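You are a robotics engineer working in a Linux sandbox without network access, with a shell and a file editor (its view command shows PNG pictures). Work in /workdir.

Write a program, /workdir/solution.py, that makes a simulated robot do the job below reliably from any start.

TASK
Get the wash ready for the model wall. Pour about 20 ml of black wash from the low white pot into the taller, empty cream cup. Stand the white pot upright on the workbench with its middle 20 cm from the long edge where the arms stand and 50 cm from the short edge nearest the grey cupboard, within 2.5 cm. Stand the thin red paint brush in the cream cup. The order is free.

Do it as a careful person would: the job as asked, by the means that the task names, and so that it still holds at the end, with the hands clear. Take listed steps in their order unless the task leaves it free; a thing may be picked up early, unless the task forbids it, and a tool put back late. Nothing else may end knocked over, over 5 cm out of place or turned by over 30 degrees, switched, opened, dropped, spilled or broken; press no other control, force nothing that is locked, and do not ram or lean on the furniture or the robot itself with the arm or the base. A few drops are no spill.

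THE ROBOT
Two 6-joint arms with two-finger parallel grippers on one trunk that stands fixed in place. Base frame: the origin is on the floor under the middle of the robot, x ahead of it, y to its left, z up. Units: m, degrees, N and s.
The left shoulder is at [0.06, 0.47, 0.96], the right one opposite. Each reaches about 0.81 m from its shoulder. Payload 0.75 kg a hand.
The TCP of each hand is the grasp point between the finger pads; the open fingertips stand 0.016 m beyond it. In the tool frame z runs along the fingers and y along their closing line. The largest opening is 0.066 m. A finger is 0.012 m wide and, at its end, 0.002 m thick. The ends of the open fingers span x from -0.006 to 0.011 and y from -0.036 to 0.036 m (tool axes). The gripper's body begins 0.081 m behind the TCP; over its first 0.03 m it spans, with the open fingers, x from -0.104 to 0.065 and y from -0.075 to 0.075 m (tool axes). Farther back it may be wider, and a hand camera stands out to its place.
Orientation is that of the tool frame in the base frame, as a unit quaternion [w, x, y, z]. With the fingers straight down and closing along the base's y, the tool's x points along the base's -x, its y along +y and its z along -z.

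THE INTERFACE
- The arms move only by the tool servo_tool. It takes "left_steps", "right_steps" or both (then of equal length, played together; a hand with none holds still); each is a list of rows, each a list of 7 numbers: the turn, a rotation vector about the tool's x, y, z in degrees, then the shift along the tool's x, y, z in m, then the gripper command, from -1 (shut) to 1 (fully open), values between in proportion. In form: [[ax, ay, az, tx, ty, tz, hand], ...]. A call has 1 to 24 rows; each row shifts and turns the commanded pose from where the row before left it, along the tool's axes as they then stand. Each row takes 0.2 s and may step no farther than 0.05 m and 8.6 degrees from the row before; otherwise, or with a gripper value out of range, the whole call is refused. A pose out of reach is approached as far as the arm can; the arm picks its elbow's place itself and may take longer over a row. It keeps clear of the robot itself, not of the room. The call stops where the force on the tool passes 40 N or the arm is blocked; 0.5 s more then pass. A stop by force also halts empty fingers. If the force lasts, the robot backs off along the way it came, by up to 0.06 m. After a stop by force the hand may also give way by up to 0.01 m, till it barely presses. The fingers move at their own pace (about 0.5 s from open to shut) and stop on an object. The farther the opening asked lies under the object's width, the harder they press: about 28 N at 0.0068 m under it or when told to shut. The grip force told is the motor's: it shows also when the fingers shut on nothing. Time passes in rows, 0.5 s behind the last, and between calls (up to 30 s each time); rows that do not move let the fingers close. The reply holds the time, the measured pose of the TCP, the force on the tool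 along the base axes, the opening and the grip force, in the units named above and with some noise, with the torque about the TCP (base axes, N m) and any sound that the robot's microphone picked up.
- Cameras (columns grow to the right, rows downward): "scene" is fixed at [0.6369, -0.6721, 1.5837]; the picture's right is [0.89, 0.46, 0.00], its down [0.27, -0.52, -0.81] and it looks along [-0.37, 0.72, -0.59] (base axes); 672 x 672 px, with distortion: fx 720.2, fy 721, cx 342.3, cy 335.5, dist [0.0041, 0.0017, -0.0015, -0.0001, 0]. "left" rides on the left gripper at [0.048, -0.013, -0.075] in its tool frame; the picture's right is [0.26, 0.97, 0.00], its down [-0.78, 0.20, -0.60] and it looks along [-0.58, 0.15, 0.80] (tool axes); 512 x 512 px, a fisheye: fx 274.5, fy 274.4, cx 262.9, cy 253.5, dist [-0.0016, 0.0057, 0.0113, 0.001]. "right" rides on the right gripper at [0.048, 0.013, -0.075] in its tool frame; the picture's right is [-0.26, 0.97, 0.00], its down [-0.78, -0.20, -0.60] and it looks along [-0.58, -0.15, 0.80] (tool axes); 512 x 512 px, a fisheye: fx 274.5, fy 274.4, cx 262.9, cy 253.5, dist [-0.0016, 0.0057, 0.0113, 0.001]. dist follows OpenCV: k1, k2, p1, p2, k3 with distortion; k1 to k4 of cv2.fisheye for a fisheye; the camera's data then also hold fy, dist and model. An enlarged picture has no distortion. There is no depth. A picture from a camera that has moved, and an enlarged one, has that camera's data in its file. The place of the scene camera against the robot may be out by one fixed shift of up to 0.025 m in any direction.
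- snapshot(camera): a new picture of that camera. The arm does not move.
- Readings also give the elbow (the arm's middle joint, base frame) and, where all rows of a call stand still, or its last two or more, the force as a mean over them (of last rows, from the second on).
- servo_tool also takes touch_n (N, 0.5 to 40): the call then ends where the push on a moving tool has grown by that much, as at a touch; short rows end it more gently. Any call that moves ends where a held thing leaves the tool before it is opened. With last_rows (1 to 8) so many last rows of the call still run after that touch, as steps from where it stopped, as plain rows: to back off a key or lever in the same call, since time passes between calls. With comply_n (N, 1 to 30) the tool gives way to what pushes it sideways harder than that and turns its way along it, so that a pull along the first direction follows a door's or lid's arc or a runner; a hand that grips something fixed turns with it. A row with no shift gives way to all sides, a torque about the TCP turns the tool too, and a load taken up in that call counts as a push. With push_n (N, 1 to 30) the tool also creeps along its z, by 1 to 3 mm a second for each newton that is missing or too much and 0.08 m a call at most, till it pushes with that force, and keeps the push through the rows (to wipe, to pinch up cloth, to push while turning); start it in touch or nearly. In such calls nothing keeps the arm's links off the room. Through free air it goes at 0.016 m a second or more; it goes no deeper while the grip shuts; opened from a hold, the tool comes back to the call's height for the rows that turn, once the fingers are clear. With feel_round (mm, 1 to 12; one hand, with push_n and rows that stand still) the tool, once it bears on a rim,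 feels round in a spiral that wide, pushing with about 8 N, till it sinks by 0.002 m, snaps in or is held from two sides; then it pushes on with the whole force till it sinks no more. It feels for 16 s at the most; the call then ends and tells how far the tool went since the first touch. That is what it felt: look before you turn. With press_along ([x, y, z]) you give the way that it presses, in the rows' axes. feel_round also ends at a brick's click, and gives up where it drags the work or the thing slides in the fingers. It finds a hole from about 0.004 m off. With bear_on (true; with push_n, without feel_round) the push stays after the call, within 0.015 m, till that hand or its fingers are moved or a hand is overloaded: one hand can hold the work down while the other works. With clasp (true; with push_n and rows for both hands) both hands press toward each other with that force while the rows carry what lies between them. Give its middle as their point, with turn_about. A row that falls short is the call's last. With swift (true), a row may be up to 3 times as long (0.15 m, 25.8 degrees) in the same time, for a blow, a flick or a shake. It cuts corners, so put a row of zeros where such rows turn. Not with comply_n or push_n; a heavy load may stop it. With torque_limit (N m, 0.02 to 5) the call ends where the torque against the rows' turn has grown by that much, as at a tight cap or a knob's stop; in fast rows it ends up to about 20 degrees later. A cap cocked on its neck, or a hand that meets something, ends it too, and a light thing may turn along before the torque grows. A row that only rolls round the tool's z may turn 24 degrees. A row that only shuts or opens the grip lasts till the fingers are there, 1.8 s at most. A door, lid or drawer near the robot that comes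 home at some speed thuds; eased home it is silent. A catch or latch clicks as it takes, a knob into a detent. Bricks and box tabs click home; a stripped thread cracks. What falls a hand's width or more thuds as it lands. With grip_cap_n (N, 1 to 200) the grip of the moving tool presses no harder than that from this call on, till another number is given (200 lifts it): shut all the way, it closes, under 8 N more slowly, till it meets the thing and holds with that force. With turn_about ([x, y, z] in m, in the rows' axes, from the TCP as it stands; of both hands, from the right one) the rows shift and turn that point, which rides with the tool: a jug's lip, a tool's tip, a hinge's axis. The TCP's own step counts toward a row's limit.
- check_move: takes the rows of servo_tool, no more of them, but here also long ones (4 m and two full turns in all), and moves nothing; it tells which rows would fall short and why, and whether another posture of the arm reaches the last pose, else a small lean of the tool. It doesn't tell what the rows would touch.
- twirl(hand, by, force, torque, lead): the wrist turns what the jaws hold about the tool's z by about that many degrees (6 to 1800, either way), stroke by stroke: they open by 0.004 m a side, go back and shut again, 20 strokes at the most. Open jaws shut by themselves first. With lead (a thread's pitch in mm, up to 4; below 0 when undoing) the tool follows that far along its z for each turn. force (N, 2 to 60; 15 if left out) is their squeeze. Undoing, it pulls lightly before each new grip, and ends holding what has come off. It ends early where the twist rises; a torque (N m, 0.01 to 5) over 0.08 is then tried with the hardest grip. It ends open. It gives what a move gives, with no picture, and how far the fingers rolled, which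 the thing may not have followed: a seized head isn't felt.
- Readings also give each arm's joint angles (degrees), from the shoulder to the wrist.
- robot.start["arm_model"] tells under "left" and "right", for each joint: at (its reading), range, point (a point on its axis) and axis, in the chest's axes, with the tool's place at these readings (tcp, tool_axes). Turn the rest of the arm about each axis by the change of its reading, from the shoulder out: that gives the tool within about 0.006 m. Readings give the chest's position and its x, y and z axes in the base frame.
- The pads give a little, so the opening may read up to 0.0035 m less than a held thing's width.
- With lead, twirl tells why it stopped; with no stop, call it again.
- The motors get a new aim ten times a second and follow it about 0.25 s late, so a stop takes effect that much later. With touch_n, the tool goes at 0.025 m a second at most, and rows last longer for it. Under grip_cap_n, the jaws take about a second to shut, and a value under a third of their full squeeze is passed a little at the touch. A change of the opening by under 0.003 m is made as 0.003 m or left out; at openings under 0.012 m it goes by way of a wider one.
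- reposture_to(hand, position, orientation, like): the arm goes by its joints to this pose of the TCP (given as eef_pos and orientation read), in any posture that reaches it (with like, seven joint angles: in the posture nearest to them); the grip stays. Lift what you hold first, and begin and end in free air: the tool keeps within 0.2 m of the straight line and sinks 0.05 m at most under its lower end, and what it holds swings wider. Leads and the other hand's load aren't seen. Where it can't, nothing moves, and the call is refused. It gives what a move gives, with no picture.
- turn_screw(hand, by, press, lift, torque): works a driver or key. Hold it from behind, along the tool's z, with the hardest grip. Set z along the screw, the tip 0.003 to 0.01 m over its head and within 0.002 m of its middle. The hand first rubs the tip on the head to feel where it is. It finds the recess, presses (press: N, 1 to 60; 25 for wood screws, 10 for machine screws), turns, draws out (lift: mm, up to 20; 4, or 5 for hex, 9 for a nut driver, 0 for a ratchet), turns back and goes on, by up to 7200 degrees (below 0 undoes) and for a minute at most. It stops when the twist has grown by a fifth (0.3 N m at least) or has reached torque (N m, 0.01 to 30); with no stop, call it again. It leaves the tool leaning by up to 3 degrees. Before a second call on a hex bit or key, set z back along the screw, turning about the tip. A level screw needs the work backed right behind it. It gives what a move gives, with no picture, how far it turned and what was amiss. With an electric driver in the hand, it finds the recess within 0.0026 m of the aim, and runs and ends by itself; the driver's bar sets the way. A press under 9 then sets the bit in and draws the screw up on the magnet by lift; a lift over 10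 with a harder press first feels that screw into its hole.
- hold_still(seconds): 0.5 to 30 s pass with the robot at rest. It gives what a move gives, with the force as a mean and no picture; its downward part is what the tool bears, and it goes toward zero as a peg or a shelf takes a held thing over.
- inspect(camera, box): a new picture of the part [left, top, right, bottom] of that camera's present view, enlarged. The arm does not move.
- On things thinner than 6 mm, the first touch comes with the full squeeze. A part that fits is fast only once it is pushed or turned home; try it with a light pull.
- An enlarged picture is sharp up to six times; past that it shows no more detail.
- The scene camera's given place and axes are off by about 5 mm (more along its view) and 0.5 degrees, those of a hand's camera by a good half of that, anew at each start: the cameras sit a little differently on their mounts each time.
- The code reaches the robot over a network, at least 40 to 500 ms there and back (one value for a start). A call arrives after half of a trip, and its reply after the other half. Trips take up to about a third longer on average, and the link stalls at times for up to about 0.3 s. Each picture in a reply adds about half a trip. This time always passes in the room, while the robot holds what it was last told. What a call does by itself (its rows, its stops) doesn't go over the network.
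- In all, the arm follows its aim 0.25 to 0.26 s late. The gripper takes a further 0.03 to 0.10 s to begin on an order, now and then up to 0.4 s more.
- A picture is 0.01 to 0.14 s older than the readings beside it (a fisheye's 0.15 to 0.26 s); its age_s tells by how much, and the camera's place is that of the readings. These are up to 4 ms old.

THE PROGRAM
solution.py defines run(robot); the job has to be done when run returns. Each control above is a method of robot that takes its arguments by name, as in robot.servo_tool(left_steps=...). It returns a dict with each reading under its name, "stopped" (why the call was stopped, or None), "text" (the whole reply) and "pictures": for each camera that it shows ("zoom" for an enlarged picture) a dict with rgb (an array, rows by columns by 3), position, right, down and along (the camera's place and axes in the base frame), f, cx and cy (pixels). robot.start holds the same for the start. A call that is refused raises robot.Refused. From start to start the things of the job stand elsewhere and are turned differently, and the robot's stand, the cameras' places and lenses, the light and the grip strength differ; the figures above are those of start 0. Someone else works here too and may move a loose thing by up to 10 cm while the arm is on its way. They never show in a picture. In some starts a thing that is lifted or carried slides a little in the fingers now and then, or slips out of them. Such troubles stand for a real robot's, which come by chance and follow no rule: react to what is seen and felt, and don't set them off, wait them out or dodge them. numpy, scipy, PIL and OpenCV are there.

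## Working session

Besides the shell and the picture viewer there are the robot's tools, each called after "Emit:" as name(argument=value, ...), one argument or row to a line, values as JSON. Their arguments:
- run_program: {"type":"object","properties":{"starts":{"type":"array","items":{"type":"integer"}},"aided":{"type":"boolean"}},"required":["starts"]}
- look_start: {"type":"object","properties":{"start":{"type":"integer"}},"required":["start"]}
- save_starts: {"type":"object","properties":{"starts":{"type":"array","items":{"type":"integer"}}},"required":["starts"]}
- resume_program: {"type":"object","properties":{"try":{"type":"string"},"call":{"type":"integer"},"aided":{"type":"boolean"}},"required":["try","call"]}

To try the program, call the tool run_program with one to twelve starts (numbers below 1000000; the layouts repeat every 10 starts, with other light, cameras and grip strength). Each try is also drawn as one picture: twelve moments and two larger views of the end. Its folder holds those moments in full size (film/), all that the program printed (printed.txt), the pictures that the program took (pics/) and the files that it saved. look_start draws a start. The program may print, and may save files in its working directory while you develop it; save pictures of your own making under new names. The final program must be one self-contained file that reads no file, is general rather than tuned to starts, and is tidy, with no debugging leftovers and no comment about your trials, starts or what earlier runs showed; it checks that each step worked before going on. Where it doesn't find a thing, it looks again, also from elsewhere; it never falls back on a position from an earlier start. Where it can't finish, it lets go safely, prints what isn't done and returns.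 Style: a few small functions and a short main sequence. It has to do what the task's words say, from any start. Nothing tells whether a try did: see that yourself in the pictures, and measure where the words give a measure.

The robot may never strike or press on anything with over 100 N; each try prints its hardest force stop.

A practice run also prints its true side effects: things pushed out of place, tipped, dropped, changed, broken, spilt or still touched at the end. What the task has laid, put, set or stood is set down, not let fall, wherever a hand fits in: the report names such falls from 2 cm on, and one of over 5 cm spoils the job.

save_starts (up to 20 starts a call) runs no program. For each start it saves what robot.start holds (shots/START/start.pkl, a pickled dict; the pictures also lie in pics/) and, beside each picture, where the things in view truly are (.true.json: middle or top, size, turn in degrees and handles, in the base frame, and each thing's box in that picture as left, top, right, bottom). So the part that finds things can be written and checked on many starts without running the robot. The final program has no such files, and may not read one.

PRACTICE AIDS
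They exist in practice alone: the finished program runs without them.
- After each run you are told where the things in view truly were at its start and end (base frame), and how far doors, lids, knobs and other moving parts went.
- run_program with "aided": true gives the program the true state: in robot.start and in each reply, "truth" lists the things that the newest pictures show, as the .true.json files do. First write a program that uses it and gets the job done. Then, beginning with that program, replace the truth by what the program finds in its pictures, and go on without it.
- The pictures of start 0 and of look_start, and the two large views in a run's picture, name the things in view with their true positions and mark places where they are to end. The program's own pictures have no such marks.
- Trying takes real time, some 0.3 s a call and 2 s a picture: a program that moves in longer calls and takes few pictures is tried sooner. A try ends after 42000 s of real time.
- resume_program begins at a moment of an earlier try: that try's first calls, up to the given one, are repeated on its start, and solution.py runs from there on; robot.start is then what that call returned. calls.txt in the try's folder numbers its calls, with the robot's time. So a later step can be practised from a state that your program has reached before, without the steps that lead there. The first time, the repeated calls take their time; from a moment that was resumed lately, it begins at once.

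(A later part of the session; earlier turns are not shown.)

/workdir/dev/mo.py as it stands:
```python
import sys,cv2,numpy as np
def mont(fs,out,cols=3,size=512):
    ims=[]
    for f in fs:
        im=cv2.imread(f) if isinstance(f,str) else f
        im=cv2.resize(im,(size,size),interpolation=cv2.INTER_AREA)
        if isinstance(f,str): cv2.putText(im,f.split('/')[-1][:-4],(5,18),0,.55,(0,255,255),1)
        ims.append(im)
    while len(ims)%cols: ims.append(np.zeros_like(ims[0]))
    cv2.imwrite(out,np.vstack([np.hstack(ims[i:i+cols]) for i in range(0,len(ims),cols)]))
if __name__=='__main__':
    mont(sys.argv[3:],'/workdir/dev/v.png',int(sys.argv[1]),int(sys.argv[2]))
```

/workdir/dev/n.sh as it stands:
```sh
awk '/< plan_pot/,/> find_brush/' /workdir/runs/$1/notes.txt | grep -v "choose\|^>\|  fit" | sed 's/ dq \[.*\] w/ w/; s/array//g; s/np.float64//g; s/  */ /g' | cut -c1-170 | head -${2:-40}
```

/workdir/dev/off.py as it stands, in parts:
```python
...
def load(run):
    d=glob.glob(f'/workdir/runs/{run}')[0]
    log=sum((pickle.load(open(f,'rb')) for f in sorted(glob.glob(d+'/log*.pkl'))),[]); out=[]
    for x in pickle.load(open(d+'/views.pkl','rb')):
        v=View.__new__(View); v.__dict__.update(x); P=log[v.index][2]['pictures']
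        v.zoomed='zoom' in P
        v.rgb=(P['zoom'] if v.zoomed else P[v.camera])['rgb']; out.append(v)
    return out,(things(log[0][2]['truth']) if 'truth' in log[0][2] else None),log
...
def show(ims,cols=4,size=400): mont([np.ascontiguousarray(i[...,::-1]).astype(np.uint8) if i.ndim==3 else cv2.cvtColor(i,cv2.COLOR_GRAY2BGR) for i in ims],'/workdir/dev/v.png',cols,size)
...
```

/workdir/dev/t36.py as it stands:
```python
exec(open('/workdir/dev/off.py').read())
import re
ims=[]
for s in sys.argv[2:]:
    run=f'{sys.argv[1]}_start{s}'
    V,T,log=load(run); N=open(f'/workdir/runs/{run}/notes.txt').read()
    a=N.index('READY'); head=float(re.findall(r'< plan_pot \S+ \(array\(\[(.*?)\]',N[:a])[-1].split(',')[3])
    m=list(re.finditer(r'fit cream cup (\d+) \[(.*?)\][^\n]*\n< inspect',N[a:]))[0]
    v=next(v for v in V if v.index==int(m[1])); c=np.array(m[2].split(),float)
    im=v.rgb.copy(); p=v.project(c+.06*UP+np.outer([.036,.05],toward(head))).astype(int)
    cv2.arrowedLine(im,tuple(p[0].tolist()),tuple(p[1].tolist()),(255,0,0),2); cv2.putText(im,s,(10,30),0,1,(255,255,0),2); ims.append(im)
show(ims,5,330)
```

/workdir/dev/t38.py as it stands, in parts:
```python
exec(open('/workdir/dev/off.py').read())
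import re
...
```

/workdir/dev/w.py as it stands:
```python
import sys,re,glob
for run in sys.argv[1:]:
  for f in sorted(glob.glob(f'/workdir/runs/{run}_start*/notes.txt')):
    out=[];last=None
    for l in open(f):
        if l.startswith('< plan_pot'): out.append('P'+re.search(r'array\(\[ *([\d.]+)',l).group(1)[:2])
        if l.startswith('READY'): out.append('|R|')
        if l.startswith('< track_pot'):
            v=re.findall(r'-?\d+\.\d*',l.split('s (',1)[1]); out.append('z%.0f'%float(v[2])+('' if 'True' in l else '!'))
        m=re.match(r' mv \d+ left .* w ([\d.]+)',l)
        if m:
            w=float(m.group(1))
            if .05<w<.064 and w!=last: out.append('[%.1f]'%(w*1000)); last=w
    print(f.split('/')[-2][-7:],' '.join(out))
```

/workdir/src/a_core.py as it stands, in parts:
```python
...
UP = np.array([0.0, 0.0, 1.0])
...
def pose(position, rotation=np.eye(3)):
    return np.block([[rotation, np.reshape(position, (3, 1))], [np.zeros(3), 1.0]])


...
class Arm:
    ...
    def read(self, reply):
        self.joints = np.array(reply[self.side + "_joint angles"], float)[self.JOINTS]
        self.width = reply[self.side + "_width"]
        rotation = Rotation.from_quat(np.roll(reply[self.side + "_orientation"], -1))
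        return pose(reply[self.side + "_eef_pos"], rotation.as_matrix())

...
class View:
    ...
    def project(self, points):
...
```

Emit:
run_program(
  starts=[80,81,82,83,84,85,86,87,88,89],
)

```text
start 80: the program ran to its end; ended at 404 s after 198 calls; force stops 0; side effects: none; picture: runs/028_start80/film.png
truly, at the start (base frame, m): wash pot middle [0.532, 0.222, 0.883], turned 133.0 degrees; mixing cup middle [0.386, 0.222, 0.89], turned -102.0 degrees; workbench top [0.75, -0.09, 0.86], turned 90.0 degrees; red paint brush middle [0.359, -0.132, 0.867], turned 91.0 degrees; lid middle [0.4, 0.35, 0.953], turned 65.0 degrees; lid middle [0.408, 0.408, 0.953], turned 77.0 degrees; black paint bottle middle [0.4, 0.35, 0.909], turned 65.0 degrees; lid middle [0.4, 0.466, 0.953], turned 89.0 degrees; white paint bottle middle [0.408, 0.408, 0.909], turned 77.0 degrees; grey paint bottle middle [0.4, 0.466, 0.909], turned 89.0 degrees; lid middle [0.408, 0.524, 0.953], turned 101.0 degrees; dryer speed switch middle [0.487, -0.376, 0.91], slid to 0.0 (shut 0.0, open 0.02); small model wall middle [0.52, 0.38, 0.889], turned -84.0 degrees; dryer heat switch middle [0.481, -0.324, 0.902], slid to 0.01 (shut 0.0, open 0.02); hair dryer middle [0.537, -0.369, 0.9], turned 6.0 degrees; umber paint bottle middle [0.408, 0.524, 0.909], turned 101.0 degrees
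truly, at the end (base frame, m): wash pot middle [0.552, 0.249, 0.883], turned 116.0 degrees; mixing cup middle [0.386, 0.222, 0.89], turned -102.0 degrees; workbench top [0.75, -0.09, 0.86], turned 90.0 degrees; red paint brush middle [0.419, 0.212, 0.931], turned 166.0 degrees; lid middle [0.408, 0.408, 0.953], turned 77.0 degrees; lid middle [0.4, 0.35, 0.953], turned 65.0 degrees; lid middle [0.4, 0.466, 0.953], turned 89.0 degrees; lid middle [0.408, 0.524, 0.953], turned 101.0 degrees; white paint bottle middle [0.408, 0.408, 0.909], turned 77.0 degrees; black paint bottle middle [0.4, 0.35, 0.909], turned 65.0 degrees; grey paint bottle middle [0.4, 0.466, 0.909], turned 89.0 degrees; lid middle [0.4, 0.582, 0.953], turned 113.0 degrees; umber paint bottle middle [0.408, 0.524, 0.909], turned 101.0 degrees; dryer speed switch middle [0.487, -0.376, 0.91], slid to 0.0 (shut 0.0, open 0.02); ochre paint bottle middle [0.4, 0.582, 0.909], turned 113.0 degrees; dryer heat switch middle [0.481, -0.324, 0.902], slid to 0.01 (shut 0.0, open 0.02)
truly, parts that move: dryer speed switch slides from 0 (shut) to 20 (open) mm: 0 at the start, 0 to 0 on the way, 0 at the end; dryer heat switch slides from 0 (shut) to 20 (open) mm: 10 at the start, 10 to 10 on the way, 10 at the end; water spray bottle trigger turns from 0 (shut) to 20 (open) degrees: -0 at the start, -0 to -0 on the way, -0 at the end
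cup 0.0; pot 47.3; cup 18.8; pot 27.7; By their levels, the pot has given 20 ml and the cup holds 19 ml.
pot 27.7; stand_brush: the brush is not where it was
cup 21.7;

start 81: the program ran to its end; ended at 377 s after 175 calls; force stops 0; side effects: none; picture: runs/028_start81/film.png
truly, at the start (base frame, m): wash pot middle [0.632, 0.251, 0.883], turned -136.0 degrees; mixing cup middle [0.411, 0.202, 0.89], turned 54.0 degrees; workbench top [0.75, -0.09, 0.86], turned 90.0 degrees; red paint brush middle [0.359, -0.132, 0.867], turned 91.0 degrees; lid middle [0.4, 0.35, 0.953], turned 65.0 degrees; lid middle [0.408, 0.408, 0.953], turned 77.0 degrees; black paint bottle middle [0.4, 0.35, 0.909], turned 65.0 degrees; lid middle [0.4, 0.466, 0.953], turned 89.0 degrees; white paint bottle middle [0.408, 0.408, 0.909], turned 77.0 degrees; grey paint bottle middle [0.4, 0.466, 0.909], turned 89.0 degrees; lid middle [0.408, 0.524, 0.953], turned 101.0 degrees; small model wall middle [0.52, 0.38, 0.889], turned -84.0 degrees; dryer speed switch middle [0.487, -0.376, 0.91], slid to 0.0 (shut 0.0, open 0.02); umber paint bottle middle [0.408, 0.524, 0.909], turned 101.0 degrees; lid middle [0.4, 0.582, 0.953], turned 113.0 degrees; dryer heat switch middle [0.481, -0.324, 0.902], slid to 0.01 (shut 0.0, open 0.02)
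truly, at the end (base frame, m): wash pot middle [0.551, 0.25, 0.883], turned -120.0 degrees; mixing cup middle [0.411, 0.202, 0.89], turned 54.0 degrees; workbench top [0.75, -0.09, 0.86], turned 90.0 degrees; red paint brush middle [0.444, 0.209, 0.931], turned -172.0 degrees; lid middle [0.408, 0.408, 0.953], turned 77.0 degrees; lid middle [0.4, 0.35, 0.953], turned 65.0 degrees; lid middle [0.4, 0.466, 0.953], turned 89.0 degrees; lid middle [0.408, 0.524, 0.953], turned 101.0 degrees; white paint bottle middle [0.408, 0.408, 0.909], turned 77.0 degrees; black paint bottle middle [0.4, 0.35, 0.909], turned 65.0 degrees; grey paint bottle middle [0.4, 0.466, 0.909], turned 89.0 degrees; lid middle [0.4, 0.582, 0.953], turned 113.0 degrees; umber paint bottle middle [0.408, 0.524, 0.909], turned 101.0 degrees; dryer speed switch middle [0.487, -0.376, 0.91], slid to 0.0 (shut 0.0, open 0.02); ochre paint bottle middle [0.4, 0.582, 0.909], turned 113.0 degrees; dryer heat switch middle [0.481, -0.324, 0.902], slid to 0.01 (shut 0.0, open 0.02)
truly, parts that move: dryer speed switch slides from 0 (shut) to 20 (open) mm: 0 at the start, 0 to 0 on the way, 0 at the end; dryer heat switch slides from 0 (shut) to 20 (open) mm: 10 at the start, 10 to 10 on the way, 10 at the end; water spray bottle trigger turns from 0 (shut) to 20 (open) degrees: -0 at the start, -0 to -0 on the way, -0 at the end
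cup 0.0; pot 47.0; cup 19.2; pot 28.4; By their levels, the pot has given 19 ml and the cup holds 19 ml.
pot 28.3; cup 19.6;

start 82: the program ran to its end; ended at 383 s after 182 calls; force stops 0; side effects: none; picture: runs/028_start82/film.png
truly, at the start (base frame, m): wash pot middle [0.645, 0.276, 0.883], turned 95.0 degrees; mixing cup middle [0.448, 0.172, 0.89], turned -75.0 degrees; workbench top [0.75, -0.09, 0.86], turned 90.0 degrees; red paint brush middle [0.359, -0.132, 0.867], turned 91.0 degrees; lid middle [0.4, 0.35, 0.953], turned 65.0 degrees; model wall middle [0.456, -0.05, 0.895], turned 137.0 degrees; lid middle [0.408, 0.408, 0.953], turned 77.0 degrees; black paint bottle middle [0.4, 0.35, 0.909], turned 65.0 degrees; cracked wall end middle [0.503, -0.095, 0.88], turned 137.0 degrees; long palette middle [0.443, 0.084, 0.864], turned 90.0 degrees; square palette middle [0.498, 0.012, 0.864], turned 90.0 degrees; lid middle [0.4, 0.466, 0.953], turned 89.0 degrees; white paint bottle middle [0.408, 0.408, 0.909], turned 77.0 degrees; grey paint bottle middle [0.4, 0.466, 0.909], turned 89.0 degrees; green paint brush middle [0.56, -0.119, 0.866], turned 54.0 degrees; lid middle [0.408, 0.524, 0.953], turned 101.0 degrees
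truly, at the end (base frame, m): wash pot middle [0.55, 0.242, 0.883], turned 98.0 degrees; mixing cup middle [0.448, 0.172, 0.89], turned -75.0 degrees; workbench top [0.75, -0.09, 0.86], turned 90.0 degrees; red paint brush middle [0.481, 0.163, 0.931], turned 163.0 degrees; lid middle [0.408, 0.408, 0.953], turned 77.0 degrees; lid middle [0.4, 0.35, 0.953], turned 65.0 degrees; lid middle [0.4, 0.466, 0.953], turned 89.0 degrees; lid middle [0.408, 0.524, 0.953], turned 101.0 degrees; white paint bottle middle [0.408, 0.408, 0.909], turned 77.0 degrees; black paint bottle middle [0.4, 0.35, 0.909], turned 65.0 degrees; grey paint bottle middle [0.4, 0.466, 0.909], turned 89.0 degrees; lid middle [0.4, 0.582, 0.953], turned 113.0 degrees; umber paint bottle middle [0.408, 0.524, 0.909], turned 101.0 degrees; dryer speed switch middle [0.487, -0.376, 0.91], slid to 0.0 (shut 0.0, open 0.02); ochre paint bottle middle [0.4, 0.582, 0.909], turned 113.0 degrees; dryer heat switch middle [0.481, -0.324, 0.902], slid to 0.01 (shut 0.0, open 0.02)
truly, parts that move: dryer heat switch slides from 0 (shut) to 20 (open) mm: 10 at the start, 10 to 10 on the way, 10 at the end; dryer speed switch slides from 0 (shut) to 20 (open) mm: 0 at the start, 0 to 0 on the way, 0 at the end; water spray bottle trigger turns from 0 (shut) to 20 (open) degrees: -0 at the start, -0 to -0 on the way, -0 at the end
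cup 0.0; pot 41.1; cup 14.8; pot 22.0; By their levels, the pot has given 19 ml and the cup holds 15 ml.
pot 21.8; cup 17.4;

start 83: the program ran to its end; ended at 357 s after 176 calls; force stops 0; side effects: none; picture: runs/028_start83/film.png
truly, at the start (base frame, m): wash pot middle [0.693, 0.221, 0.883], turned -21.0 degrees; mixing cup middle [0.342, 0.175, 0.89], turned -173.0 degrees; workbench top [0.7, -0.14, 0.86], turned 90.0 degrees; red paint brush middle [0.309, -0.182, 0.867], turned 91.0 degrees; lid middle [0.35, 0.3, 0.953], turned 65.0 degrees; lid middle [0.358, 0.358, 0.953], turned 77.0 degrees; black paint bottle middle [0.35, 0.3, 0.909], turned 65.0 degrees; dryer speed switch middle [0.437, -0.426, 0.91], slid to 0.0 (shut 0.0, open 0.02); white paint bottle middle [0.358, 0.358, 0.909], turned 77.0 degrees; lid middle [0.35, 0.416, 0.953], turned 89.0 degrees; foam offcut middle [0.33, 0.082, 0.861], turned 140.0 degrees; dryer heat switch middle [0.431, -0.374, 0.902], slid to 0.01 (shut 0.0, open 0.02); hair dryer middle [0.487, -0.419, 0.9], turned 6.0 degrees; grey paint bottle middle [0.35, 0.416, 0.909], turned 89.0 degrees; long palette middle [0.393, 0.034, 0.864], turned 90.0 degrees; small model wall middle [0.47, 0.33, 0.889], turned -84.0 degrees
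truly, at the end (base frame, m): wash pot middle [0.505, 0.201, 0.883], turned -42.0 degrees; mixing cup middle [0.342, 0.175, 0.89], turned -173.0 degrees; workbench top [0.7, -0.14, 0.86], turned 90.0 degrees; red paint brush middle [0.326, 0.206, 0.931], turned -56.0 degrees; lid middle [0.35, 0.416, 0.953], turned 89.0 degrees; lid middle [0.358, 0.358, 0.953], turned 77.0 degrees; lid middle [0.358, 0.474, 0.953], turned 101.0 degrees; lid middle [0.35, 0.3, 0.953], turned 65.0 degrees; lid middle [0.35, 0.532, 0.953], turned 113.0 degrees; grey paint bottle middle [0.35, 0.416, 0.909], turned 89.0 degrees; white paint bottle middle [0.358, 0.358, 0.909], turned 77.0 degrees; umber paint bottle middle [0.358, 0.474, 0.909], turned 101.0 degrees; black paint bottle middle [0.35, 0.3, 0.909], turned 65.0 degrees; dryer speed switch middle [0.437, -0.426, 0.91], slid to 0.0 (shut 0.0, open 0.02); ochre paint bottle middle [0.35, 0.532, 0.909], turned 113.0 degrees; dryer heat switch middle [0.431, -0.374, 0.902], slid to 0.01 (shut 0.0, open 0.02)
truly, parts that move: dryer speed switch slides from 0 (shut) to 20 (open) mm: 0 at the start, 0 to 0 on the way, 0 at the end; dryer heat switch slides from 0 (shut) to 20 (open) mm: 10 at the start, 10 to 10 on the way, 10 at the end; water spray bottle trigger turns from 0 (shut) to 20 (open) degrees: -0 at the start, -0 to -0 on the way, -0 at the end
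cup 0.0; pot 45.4; cup 19.2; pot 25.9; By their levels, the pot has given 20 ml and the cup holds 19 ml.
pot 25.8; cup 19.5;

start 84: the program ran to its end; ended at 364 s after 175 calls; force stops 0; side effects: none; picture: runs/028_start84/film.png
truly, at the start (base frame, m): wash pot middle [0.655, 0.2, 0.883], turned -74.0 degrees; mixing cup middle [0.391, 0.174, 0.89], turned -106.0 degrees; workbench top [0.7, -0.14, 0.86], turned 90.0 degrees; red paint brush middle [0.309, -0.182, 0.867], turned 91.0 degrees; lid middle [0.35, 0.3, 0.953], turned 65.0 degrees; lid middle [0.358, 0.358, 0.953], turned 77.0 degrees; black paint bottle middle [0.35, 0.3, 0.909], turned 65.0 degrees; white paint bottle middle [0.358, 0.358, 0.909], turned 77.0 degrees; dryer speed switch middle [0.437, -0.426, 0.91], slid to 0.0 (shut 0.0, open 0.02); foam offcut middle [0.33, 0.082, 0.861], turned 140.0 degrees; lid middle [0.35, 0.416, 0.953], turned 89.0 degrees; dryer heat switch middle [0.431, -0.374, 0.902], slid to 0.01 (shut 0.0, open 0.02); hair dryer middle [0.487, -0.419, 0.9], turned 6.0 degrees; long palette middle [0.393, 0.034, 0.864], turned 90.0 degrees; grey paint bottle middle [0.35, 0.416, 0.909], turned 89.0 degrees; small model wall middle [0.47, 0.33, 0.889], turned -84.0 degrees
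truly, at the end (base frame, m): wash pot middle [0.498, 0.193, 0.883], turned -135.0 degrees; mixing cup middle [0.391, 0.174, 0.89], turned -106.0 degrees; workbench top [0.7, -0.14, 0.86], turned 90.0 degrees; red paint brush middle [0.379, 0.206, 0.931], turned -63.0 degrees; lid middle [0.35, 0.416, 0.953], turned 89.0 degrees; lid middle [0.358, 0.358, 0.953], turned 77.0 degrees; lid middle [0.358, 0.474, 0.953], turned 101.0 degrees; lid middle [0.35, 0.3, 0.953], turned 65.0 degrees; grey paint bottle middle [0.35, 0.416, 0.909], turned 89.0 degrees; white paint bottle middle [0.358, 0.358, 0.909], turned 77.0 degrees; umber paint bottle middle [0.358, 0.474, 0.909], turned 101.0 degrees; black paint bottle middle [0.35, 0.3, 0.909], turned 65.0 degrees; ochre paint bottle middle [0.35, 0.532, 0.909], turned 113.0 degrees; dryer speed switch middle [0.437, -0.426, 0.91], slid to 0.0 (shut 0.0, open 0.02); dryer heat switch middle [0.431, -0.374, 0.902], slid to 0.01 (shut 0.0, open 0.02); small model wall middle [0.47, 0.33, 0.889], turned -84.0 degrees
truly, parts that move: dryer speed switch slides from 0 (shut) to 20 (open) mm: 0 at the start, 0 to 0 on the way, 0 at the end; dryer heat switch slides from 0 (shut) to 20 (open) mm: 10 at the start, 10 to 10 on the way, 10 at the end; water spray bottle trigger turns from 0 (shut) to 20 (open) degrees: -0 at the start, -0 to -0 on the way, -0 at the end
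cup 0.0; pot 36.5; cup 17.0; pot 19.4; By their levels, the pot has given 17 ml and the cup holds 17 ml.
pot 19.4; cup 15.5;

start 85: the program ran to its end; ended at 424 s after 196 calls; force stops 0; side effects: none; picture: runs/028_start85/film.png
truly, at the start (base frame, m): wash pot middle [0.493, 0.172, 0.883], turned 98.0 degrees; mixing cup middle [0.352, 0.097, 0.89], turned -19.0 degrees; workbench top [0.7, -0.19, 0.86], turned 90.0 degrees; red paint brush middle [0.309, -0.232, 0.867], turned 91.0 degrees; lid middle [0.35, 0.25, 0.953], turned 65.0 degrees; lid middle [0.358, 0.308, 0.953], turned 77.0 degrees; black paint bottle middle [0.35, 0.25, 0.909], turned 65.0 degrees; lid middle [0.35, 0.366, 0.953], turned 89.0 degrees; model wall middle [0.406, -0.15, 0.895], turned 137.0 degrees; long palette middle [0.393, -0.016, 0.864], turned 90.0 degrees; white paint bottle middle [0.358, 0.308, 0.909], turned 77.0 degrees; square palette middle [0.448, -0.088, 0.864], turned 90.0 degrees; lid middle [0.358, 0.424, 0.953], turned 101.0 degrees; grey paint bottle middle [0.35, 0.366, 0.909], turned 89.0 degrees; cracked wall end middle [0.453, -0.195, 0.88], turned 137.0 degrees; rinse tin middle [0.528, -0.035, 0.901], turned 90.0 degrees
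truly, at the end (base frame, m): wash pot middle [0.498, 0.152, 0.883], turned 101.0 degrees; mixing cup middle [0.352, 0.097, 0.89], turned -19.0 degrees; workbench top [0.7, -0.19, 0.86], turned 90.0 degrees; red paint brush middle [0.314, -0.153, 0.867], turned 89.0 degrees; lid middle [0.35, 0.366, 0.953], turned 89.0 degrees; lid middle [0.358, 0.308, 0.953], turned 77.0 degrees; lid middle [0.35, 0.25, 0.953], turned 65.0 degrees; grey paint bottle middle [0.35, 0.366, 0.909], turned 89.0 degrees; umber paint bottle middle [0.358, 0.424, 0.909], turned 101.0 degrees; white paint bottle middle [0.358, 0.308, 0.909], turned 77.0 degrees; dryer heat switch middle [0.431, -0.424, 0.902], slid to 0.01 (shut 0.0, open 0.02); dryer speed switch middle [0.437, -0.476, 0.91], slid to 0.0 (shut 0.0, open 0.02); black paint bottle middle [0.35, 0.25, 0.909], turned 65.0 degrees; hair dryer middle [0.487, -0.469, 0.9], turned 6.0 degrees; water spray bottle trigger middle [0.567, 0.555, 1.04], turned to -0.0 degrees (shut 0.0, open 20.0); bare foam block middle [0.51, 0.42, 0.892], turned -102.0 degrees
truly, parts that move: dryer heat switch slides from 0 (shut) to 20 (open) mm: 10 at the start, 10 to 10 on the way, 10 at the end; dryer speed switch slides from 0 (shut) to 20 (open) mm: 0 at the start, 0 to 0 on the way, 0 at the end; water spray bottle trigger turns from 0 (shut) to 20 (open) degrees: -0 at the start, -0 to -0 on the way, -0 at the end
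cup 0.0; pot 36.0; cup 17.1; pot 17.8; By their levels, the pot has given 18 ml and the cup holds 17 ml.
pot 17.8; stand_brush: the brush is not where it was
stand_brush: the brush is not where it was
stand_brush: the brush is not where it was
stand_brush: the brush is not where it was
Not done: standing the brush in the cup.

start 86: the program ran to its end; ended at 411 s after 210 calls; force stops 0; side effects: none; picture: runs/028_start86/film.png
truly, at the start (base frame, m): wash pot middle [0.682, 0.235, 0.883], turned 115.0 degrees; mixing cup middle [0.411, 0.177, 0.89], turned 26.0 degrees; workbench top [0.75, -0.14, 0.86], turned 90.0 degrees; red paint brush middle [0.359, -0.182, 0.867], turned 91.0 degrees; lid middle [0.4, 0.3, 0.953], turned 65.0 degrees; lid middle [0.408, 0.358, 0.953], turned 77.0 degrees; lid middle [0.4, 0.416, 0.953], turned 89.0 degrees; black paint bottle middle [0.4, 0.3, 0.909], turned 65.0 degrees; lid middle [0.408, 0.474, 0.953], turned 101.0 degrees; white paint bottle middle [0.408, 0.358, 0.909], turned 77.0 degrees; grey paint bottle middle [0.4, 0.416, 0.909], turned 89.0 degrees; lid middle [0.4, 0.532, 0.953], turned 113.0 degrees; umber paint bottle middle [0.408, 0.474, 0.909], turned 101.0 degrees; small model wall middle [0.52, 0.33, 0.889], turned -84.0 degrees; ochre paint bottle middle [0.4, 0.532, 0.909], turned 113.0 degrees; dryer speed switch middle [0.487, -0.426, 0.91], slid to 0.0 (shut 0.0, open 0.02)
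truly, at the end (base frame, m): wash pot middle [0.554, 0.197, 0.883], turned 124.0 degrees; mixing cup middle [0.411, 0.177, 0.89], turned 26.0 degrees; workbench top [0.75, -0.14, 0.86], turned 90.0 degrees; red paint brush middle [0.444, 0.185, 0.931], turned -172.0 degrees; lid middle [0.4, 0.416, 0.953], turned 89.0 degrees; lid middle [0.408, 0.358, 0.953], turned 77.0 degrees; lid middle [0.408, 0.474, 0.953], turned 101.0 degrees; lid middle [0.4, 0.3, 0.953], turned 65.0 degrees; lid middle [0.4, 0.532, 0.953], turned 113.0 degrees; grey paint bottle middle [0.4, 0.416, 0.909], turned 89.0 degrees; white paint bottle middle [0.408, 0.358, 0.909], turned 77.0 degrees; umber paint bottle middle [0.408, 0.474, 0.909], turned 101.0 degrees; black paint bottle middle [0.4, 0.3, 0.909], turned 65.0 degrees; ochre paint bottle middle [0.4, 0.532, 0.909], turned 113.0 degrees; dryer speed switch middle [0.487, -0.426, 0.91], slid to 0.0 (shut 0.0, open 0.02); dryer heat switch middle [0.481, -0.374, 0.902], slid to 0.01 (shut 0.0, open 0.02)
truly, parts that move: dryer speed switch slides from 0 (shut) to 20 (open) mm: 0 at the start, 0 to 0 on the way, 0 at the end; dryer heat switch slides from 0 (shut) to 20 (open) mm: 10 at the start, 10 to 10 on the way, 10 at the end; water spray bottle trigger turns from 0 (shut) to 20 (open) degrees: -0 at the start, -0 to -0 on the way, -0 at the end
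cup 0.0; pot 46.6; cup 21.2; pot 27.6; By their levels, the pot has given 19 ml and the cup holds 21 ml.
pot 27.7; stand_brush: the right arm was stopped on its way
cup 20.5;

start 87: the program ran to its end; ended at 403 s after 206 calls; force stops 0; side effects: spilled 4 ml or g; something was spilt; picture: runs/028_start87/film.png
truly, at the start (base frame, m): wash pot middle [0.665, 0.197, 0.883], turned 14.0 degrees; mixing cup middle [0.384, 0.125, 0.89], turned 167.0 degrees; workbench top [0.7, -0.14, 0.86], turned 90.0 degrees; red paint brush middle [0.309, -0.182, 0.867], turned 91.0 degrees; lid middle [0.35, 0.3, 0.953], turned 65.0 degrees; lid middle [0.358, 0.358, 0.953], turned 77.0 degrees; black paint bottle middle [0.35, 0.3, 0.909], turned 65.0 degrees; model wall middle [0.406, -0.1, 0.895], turned 137.0 degrees; white paint bottle middle [0.358, 0.358, 0.909], turned 77.0 degrees; lid middle [0.35, 0.416, 0.953], turned 89.0 degrees; long palette middle [0.393, 0.034, 0.864], turned 90.0 degrees; cracked wall end middle [0.453, -0.144, 0.88], turned 137.0 degrees; square palette middle [0.448, -0.038, 0.864], turned 90.0 degrees; grey paint bottle middle [0.35, 0.416, 0.909], turned 89.0 degrees; small model wall middle [0.47, 0.331, 0.889], turned -84.0 degrees; lid middle [0.358, 0.474, 0.953], turned 101.0 degrees
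truly, at the end (base frame, m): wash pot middle [0.499, 0.198, 0.883], turned 6.0 degrees; mixing cup middle [0.384, 0.125, 0.89], turned 167.0 degrees; workbench top [0.7, -0.14, 0.86], turned 90.0 degrees; red paint brush middle [0.369, 0.156, 0.931], turned -60.0 degrees; lid middle [0.35, 0.416, 0.953], turned 89.0 degrees; lid middle [0.358, 0.358, 0.953], turned 77.0 degrees; lid middle [0.358, 0.474, 0.953], turned 101.0 degrees; lid middle [0.35, 0.3, 0.953], turned 65.0 degrees; lid middle [0.35, 0.532, 0.953], turned 113.0 degrees; grey paint bottle middle [0.35, 0.416, 0.909], turned 89.0 degrees; white paint bottle middle [0.358, 0.358, 0.909], turned 77.0 degrees; umber paint bottle middle [0.358, 0.474, 0.909], turned 101.0 degrees; black paint bottle middle [0.35, 0.3, 0.909], turned 65.0 degrees; ochre paint bottle middle [0.35, 0.532, 0.909], turned 113.0 degrees; dryer speed switch middle [0.437, -0.426, 0.91], slid to 0.0 (shut 0.0, open 0.02); dryer heat switch middle [0.431, -0.374, 0.902], slid to 0.01 (shut 0.0, open 0.02)
truly, parts that move: dryer heat switch slides from 0 (shut) to 20 (open) mm: 10 at the start, 10 to 10 on the way, 10 at the end; dryer speed switch slides from 0 (shut) to 20 (open) mm: 0 at the start, 0 to 0 on the way, 0 at the end; water spray bottle trigger turns from 0 (shut) to 20 (open) degrees: -0 at the start, -0 to -0 on the way, -0 at the end
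cup 0.0; pot 37.9; cup 20.5; pot 19.3; By their levels, the pot has given 19 ml and the cup holds 21 ml.
pot 19.4; stand_brush: the brush is not where it was
cup 17.7;

start 88: the program ran to its end; ended at 400 s after 200 calls; force stops 0; side effects: none; picture: runs/028_start88/film.png
truly, at the start (base frame, m): wash pot middle [0.622, 0.187, 0.883], turned -21.0 degrees; mixing cup middle [0.412, 0.217, 0.89], turned 106.0 degrees; workbench top [0.75, -0.14, 0.86], turned 90.0 degrees; red paint brush middle [0.359, -0.182, 0.867], turned 91.0 degrees; lid middle [0.4, 0.3, 0.953], turned 65.0 degrees; lid middle [0.408, 0.358, 0.953], turned 77.0 degrees; lid middle [0.4, 0.416, 0.953], turned 89.0 degrees; black paint bottle middle [0.4, 0.3, 0.909], turned 65.0 degrees; white paint bottle middle [0.408, 0.358, 0.909], turned 77.0 degrees; grey paint bottle middle [0.4, 0.416, 0.909], turned 89.0 degrees; umber paint bottle middle [0.408, 0.474, 0.909], turned 101.0 degrees; dryer speed switch middle [0.487, -0.426, 0.91], slid to 0.0 (shut 0.0, open 0.02); lid middle [0.4, 0.532, 0.953], turned 113.0 degrees; small model wall middle [0.52, 0.33, 0.889], turned -84.0 degrees; dryer heat switch middle [0.481, -0.374, 0.902], slid to 0.01 (shut 0.0, open 0.02); hair dryer middle [0.537, -0.419, 0.9], turned 6.0 degrees
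truly, at the end (base frame, m): wash pot middle [0.55, 0.199, 0.883], turned 6.0 degrees; mixing cup middle [0.412, 0.217, 0.89], turned 106.0 degrees; workbench top [0.75, -0.14, 0.86], turned 90.0 degrees; red paint brush middle [0.445, 0.206, 0.931], turned 164.0 degrees; lid middle [0.4, 0.416, 0.953], turned 89.0 degrees; lid middle [0.408, 0.358, 0.953], turned 77.0 degrees; lid middle [0.408, 0.474, 0.953], turned 101.0 degrees; lid middle [0.4, 0.3, 0.953], turned 65.0 degrees; lid middle [0.4, 0.532, 0.953], turned 113.0 degrees; grey paint bottle middle [0.4, 0.416, 0.909], turned 89.0 degrees; white paint bottle middle [0.408, 0.358, 0.909], turned 77.0 degrees; umber paint bottle middle [0.408, 0.474, 0.909], turned 101.0 degrees; black paint bottle middle [0.4, 0.3, 0.909], turned 65.0 degrees; ochre paint bottle middle [0.4, 0.532, 0.909], turned 113.0 degrees; dryer speed switch middle [0.487, -0.426, 0.91], slid to 0.0 (shut 0.0, open 0.02); dryer heat switch middle [0.481, -0.374, 0.902], slid to 0.01 (shut 0.0, open 0.02)
truly, parts that move: dryer speed switch slides from 0 (shut) to 20 (open) mm: 0 at the start, 0 to 0 on the way, 0 at the end; dryer heat switch slides from 0 (shut) to 20 (open) mm: 10 at the start, 10 to 10 on the way, 10 at the end; water spray bottle trigger turns from 0 (shut) to 20 (open) degrees: -0 at the start, -0 to -0 on the way, -0 at the end
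cup 0.0; pot 46.2; cup 18.6; pot 27.2; By their levels, the pot has given 19 ml and the cup holds 19 ml.
pot 27.4; stand_brush: the brush is not where it was
cup 17.8;

start 89: the program ran to its end; ended at 402 s after 178 calls; force stops 0; side effects: none; picture: runs/028_start89/film.png
truly, at the start (base frame, m): wash pot middle [0.633, 0.138, 0.883], turned -40.0 degrees; mixing cup middle [0.399, 0.13, 0.89], turned -34.0 degrees; workbench top [0.75, -0.19, 0.86], turned 90.0 degrees; red paint brush middle [0.359, -0.232, 0.867], turned 91.0 degrees; lid middle [0.4, 0.25, 0.953], turned 65.0 degrees; lid middle [0.408, 0.308, 0.953], turned 77.0 degrees; black paint bottle middle [0.4, 0.25, 0.909], turned 65.0 degrees; lid middle [0.4, 0.366, 0.953], turned 89.0 degrees; white paint bottle middle [0.408, 0.308, 0.909], turned 77.0 degrees; grey paint bottle middle [0.4, 0.366, 0.909], turned 89.0 degrees; lid middle [0.408, 0.424, 0.953], turned 101.0 degrees; model wall middle [0.456, -0.15, 0.895], turned 137.0 degrees; long palette middle [0.443, -0.016, 0.864], turned 90.0 degrees; umber paint bottle middle [0.408, 0.424, 0.909], turned 101.0 degrees; lid middle [0.4, 0.482, 0.953], turned 113.0 degrees; small model wall middle [0.52, 0.28, 0.889], turned -84.0 degrees
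truly, at the end (base frame, m): wash pot middle [0.552, 0.153, 0.883], turned -53.0 degrees; mixing cup middle [0.397, 0.132, 0.89], turned -36.0 degrees; workbench top [0.75, -0.19, 0.86], turned 90.0 degrees; red paint brush middle [0.38, 0.162, 0.93], turned -61.0 degrees; lid middle [0.4, 0.366, 0.953], turned 89.0 degrees; lid middle [0.408, 0.424, 0.953], turned 101.0 degrees; lid middle [0.4, 0.482, 0.953], turned 113.0 degrees; lid middle [0.408, 0.308, 0.953], turned 77.0 degrees; lid middle [0.4, 0.25, 0.953], turned 65.0 degrees; grey paint bottle middle [0.4, 0.366, 0.909], turned 89.0 degrees; umber paint bottle middle [0.408, 0.424, 0.909], turned 101.0 degrees; ochre paint bottle middle [0.4, 0.482, 0.909], turned 113.0 degrees; white paint bottle middle [0.408, 0.308, 0.909], turned 77.0 degrees; black paint bottle middle [0.4, 0.25, 0.909], turned 65.0 degrees; dryer heat switch middle [0.481, -0.424, 0.902], slid to 0.01 (shut 0.0, open 0.02); dryer speed switch middle [0.487, -0.476, 0.91], slid to 0.0 (shut 0.0, open 0.02)
truly, parts that move: dryer heat switch slides from 0 (shut) to 20 (open) mm: 10 at the start, 10 to 10 on the way, 10 at the end; dryer speed switch slides from 0 (shut) to 20 (open) mm: 0 at the start, 0 to 0 on the way, 0 at the end; water spray bottle trigger turns from 0 (shut) to 20 (open) degrees: -0 at the start, -0 to -0 on the way, -0 at the end
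cup 0.0; pot 36.6; cup 18.4; pot 17.2; By their levels, the pot has given 19 ml and the cup holds 18 ml.
pot 17.3; cup 19.3;
```

```bash
cd /workdir; python3 dev/w.py 028; sh dev/n.sh 028_start87 60 | grep -B7 -A6 READY; OMP_NUM_THREADS=1 python3 dev/t36.py 028 80 81 82 83 84 85 86 87 88 89
```

```text
start80 P10 z36 [59.8] z34 z36 z36 z35 |R| [59.6] z35 z35 z36 [59.4]
start81 P20 z35 [59.4] z35 z36 z36 z37 |R| [59.2] z35 z35 z36
start82 P30 z35 [59.4] z35 z35 z35 z34 |R| z35 z35 z36
start83 P40 z34 [58.6] z32 z34 [58.0] z34 z33 |R| [57.1] z31 z30 z29
start84 P30 z36 [59.2] z36 z35 z35 z35 [58.4] |R| [57.8] z31 z32 z32
start85 P20 z35 [59.4] z35 z34 [58.6] z33 z33 |R| z32 z32 z32 [58.3]
start86 P30 z36 [59.8] z39 z40 z39 z40 |R| [59.0] [58.7] z37 [58.0] z32 z32
start87 P30 z35 [59.2] z35 [58.4] z36 z35 z35 |R| z35 [57.7] z32 z32
start88 P20 z35 [59.4] z34 z34 z34 z34 |R| [59.2] z35 z33 z34
start89 P30 z36 [59.0] z36 z35 z36 z36 |R| [58.8] z36 z35 z36
 mv 77 left 165.5 [0.403 0.165 1.016] err [-2. 2. 4.8] [-0.1 -0.8 0.1] q [ 29. 17. 81. 31. 82. -88.] w 0.0584
< track_pot 5.6s (([ 1.0989, -0.3772, 34.8872]), ([ -0.4, -27.7, 0.1]), 'tilt', (2.4), np.True_)
 mv 79 left 177.1 [0.399 0.155 0.975] err [-1.6 2. 0.2] [ 0. -0.4 -0.2] q [ 45. 23. 74. -6. 87. -66.] w 0.0584
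 mv 80 left 178.0 [0.4 0.154 0.975] err [-0.8 1.7 0.4] [ 0.2 -0.3 -0.1] q [ 45. 24. 73. -6. 87. -66.] w 0.0584
< cup_stays 0.1s True
< track_pot 0.1s (([ 1.3603, -0.0113, 35.4009]), ([ -0.1, -27.7, 0. ]), 'tilt', (34.8), np.True_)
 mv 84 left 180.4 [0.4 0.152 0.97 ] err [-0.6 0.5 0.3] [0.2 0. 0. ] q [ 46. 25. 73. -8. 88. -65.] w 0.0584
READY 86 (([ 1.3603, -0.0113, 35.4009]), ([ -0.1, -27.7, 0. ]), 'tilt', (37.7))
 mv 87 left 186.0 [0.4 0.153 0.974] err [-0.1 1.9 4.5] [-0.3 -0.9 -0.1] q [ 46. 24. 73. -9. 87. -65.] w 0.0584
 mv 89 left 189.9 [0.399 0.154 1.008] err [-0.7 0.6 3.5] [-0.4 -0. 0.1] q [ 46. 23. 68. -9. 93. -66.] w 0.0584
 mv 90 left 194.2 [0.41 0.175 1.015] err [0.1 1. 3. ] [-0.2 -0.6 0.2] q [ 27. 17. 82. 31. 83. -89.] w 0.0584
< track_pot 0.1s (([ 1.639 , -0.3981, 34.5055]), ([ -0.5, -27.5, 0.1]), 'tilt', (2.8), np.True_)
 mv 93 left 204.5 [0.505 0.2 1.009] err [-0.4 0.3 -1.9] [ 0.5 0.4 -0.2] q [33. 14. 86. -7. 53. 19.] w 0.0577
 mv 94 left 205.3 [0.505 0.199 1.013] err [-0.4 -0.4 2.3] [-0.2 -0.5 0. ] q [33. 13. 87. -7. 52. 20.] w 0.0577
```

View /workdir/dev/v.png

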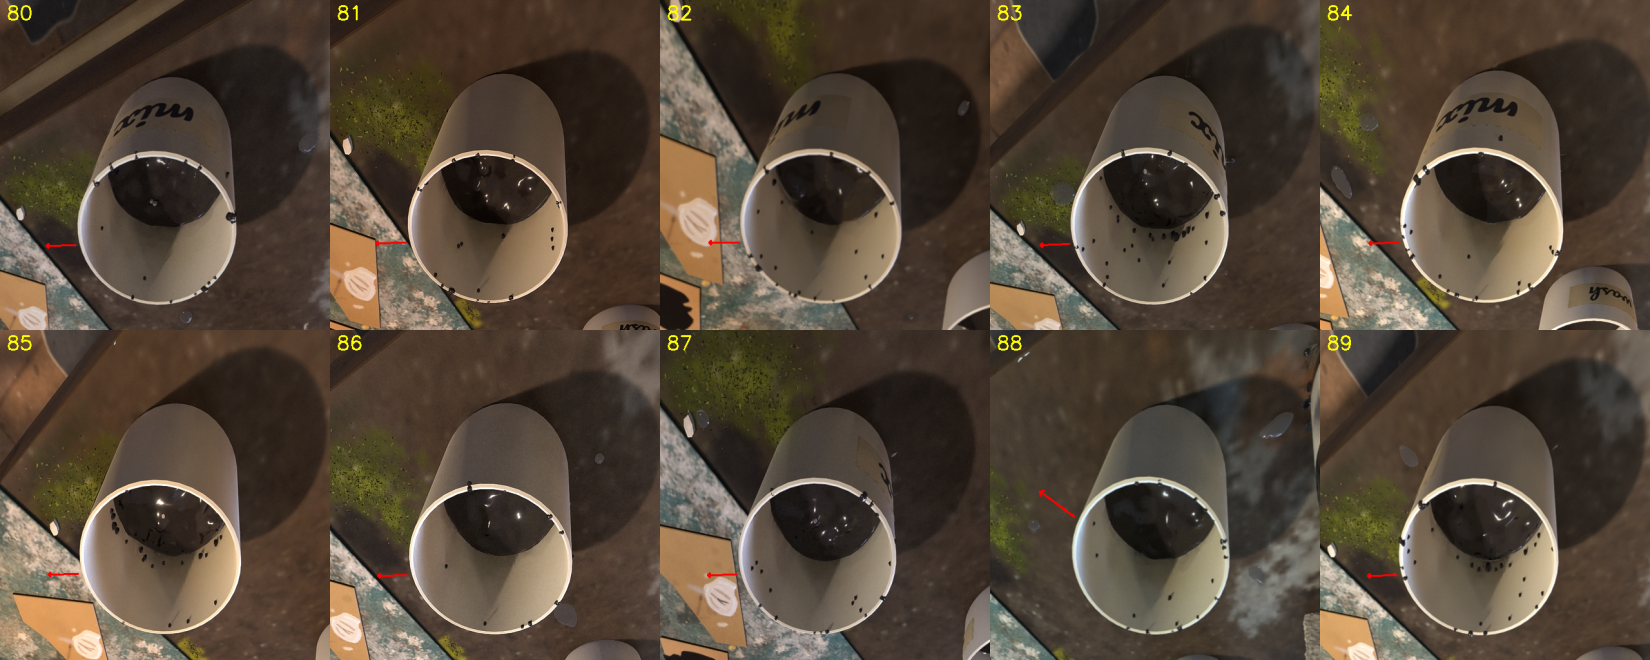

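```bash
cd /workdir && awk '/> track_brush/,0' runs/028_start87/notes.txt | grep -v "choose\|^>\|find_brush" | sed 's/ dq \[.*\] w/ w/; s/array//g; s/np.float64//g; s/  */ /g' | cut -c1-150 | uniq | head -32; cat > dev/t39.py <<'E'
exec(open('/workdir/dev/off.py').read())
import re
ims=[]
for run in sys.argv[1:]:
    V,T,log=load(run); N=open(f'/workdir/runs/{run}/notes.txt').read()
    c=np.array(re.findall(r'fit cream cup \d+ \[(.*?)\]',N)[-1].split(),float)
    L=[v for v in V if v.camera=='left' and not v.zoomed][-5:]
    for v in L:
        m=v.project(c+.03*UP); h=np.linalg.norm(v.project(c+.03*UP+v.pose[:3,0]*.1)-m); k=400/2/h
        im=cv2.warpAffine(v.rgb,np.array([[k,0,(h-m[0])*k],[0,k,(h-m[1])*k]]),(400,400),flags=cv2.INTER_CUBIC); cv2.putText(im,run[-2:]+' %d'%v.index,(5,20),0,.6,(255,255,0),2); ims.append(im)
show(ims,5,360)
E
OMP_NUM_THREADS=1 python3 dev/t39.py 028_start87 025_start77 028_start89
```

```text
 mv 180 left 354.1 [0.338 0.182 1.117] err [ 3.5 -0.5 -4.6] [0.6 0.4 0.3] q [ 45. -12. 98. 1. 63. 4.] w 0.0661
 fit cream cup 181 [0.388 0.1266 0.8599] 0.96
< track_brush 0.2s (([0.3839, 0.1297, 0.8599]), ([-0.0001, -0. , 0.0036, -0. , -0.0188, -0. ]))
 mv 182 right 358.3 [0.379 0.134 1.046] err [ -5.2 3.7 -10.4] [-0.7 0.9 0.5] q [ 66. 32. 80. -137. 20. 134.] w 0.0059
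 mv 183 right 359.1 [0.381 0.133 1.045] err [ -3.3 2.6 -10.6] [-0.6 0.8 0.4] q [ 66. 32. 80. -137. 20. 134.] w 0.0063
 mv 184 right 359.9 [0.385 0.132 1.049] err [ 0.3 1.8 -7.3] [-0.7 0.1 0.2] q [ 66. 32. 79. -137. 20. 134.] w 0.0063
 mv 185 right 360.8 [0.384 0.131 1.053] err [ 0. 0.4 -2.8] [-0.1 0.3 -0. ] q [ 66. 31. 80. -137. 20. 134.] w 0.0063
 mv 186 left 361.6 [0.333 0.18 1.122] err [-1.6 -1.9 -0.1] [-0.6 0.6 -0.6] q [ 45. -13. 98. 2. 63. 3.] w 0.0661
 fit cream cup 187 [0.3878 0.127 0.8597] 0.91
< track_brush 0.2s (([0.3837, 0.1303, 0.8597]), ([ 0.0005, -0. , 0.0038, -0. , -0.0226, -0. ]))
 mv 188 right 364.2 [0.384 0.13 1. ] err [-0.8 -1. -5.4] [-0.2 0.4 0.1] q [ 66. 36. 83. -150. 26. 148.] w 0.0063
 mv 189 right 365.0 [0.385 0.131 1.002] err [-0.1 -0.7 -4.2] [-0.2 0.2 0.2] q [ 66. 36. 83. -150. 26. 148.] w 0.0063
 mv 190 right 365.9 [0.381 0.133 1.006] err [-3.4 1.2 0.7] [-0.3 -0.1 0.6] q [ 66. 35. 83. -150. 25. 147.] w 0.0063
 mv 191 right 366.9 [0.385 0.132 1.005] err [ 0.5 0.5 -0.9] [-0.3 -0.1 -0. ] q [ 66. 36. 82. -149. 25. 146.] w 0.0063
 mv 192 right 371.7 [0.343 0.16 0.966] err [-7.3 2.7 -2.1] [0.1 0.3 0.4] q [ 71. 41. 81. -145. 30. 115.] w 0.0063
 mv 195 right 379.4 [0.311 0.115 1.076] err [-6.2 1.8 1.1] [ 0.1 -0.1 0.6] q [ 73. 22. 91. -130. 26. 98.] w 0.0504
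 mv 197 right 387.4 [ 0.273 -0.396 1.143] err [-7. 3.5 2.6] [-1.1 -1.4 -0.1] q [-22. -38. 120. 47. 93. -88.] w 0.0504
 mv 198 left 389.2 [0.368 0.204 1.117] err [ 5. 4.1 -5.7] [1.3 0.2 0.3] q [ 31. -7. 93. 22. 71. -39.] w 0.0661
 mv 200 left 393.1 [0.315 0.156 1.125] err [-1. 0.8 2.6] [-0.5 0.4 -0.5] q [ 60. -8. 93. -20. 71. 45.] w 0.0661
 mv 202 left 398.5 [0.279 0.399 1.141] err [-1.5 -0.1 0.8] [ 1.5 -0.3 0.3] q [-24. -37. 120. 50. 94. -80.] w 0.0661
 fit cream cup 199 [0.3878 0.1263 0.8605] 0.95
 fit cream cup 199 [0.3878 0.1263 0.8605] 0.96
< brush_stands 0.1s True
 mv 203 left 399.7 [0.281 0.401 1.138] err [ 0.8 1.9 -1.7] [ 0.6 0.5 -0. ] q [-24. -36. 120. 50. 94. -81.] w 0.0661
 mv 205 right 402.0 [ 0.276 -0.398 1.141] err [-3.9 1.5 0.8] [-0.4 -0.6 0.5] q [-22. -37. 119. 48. 94. -89.] w 0.0504
```

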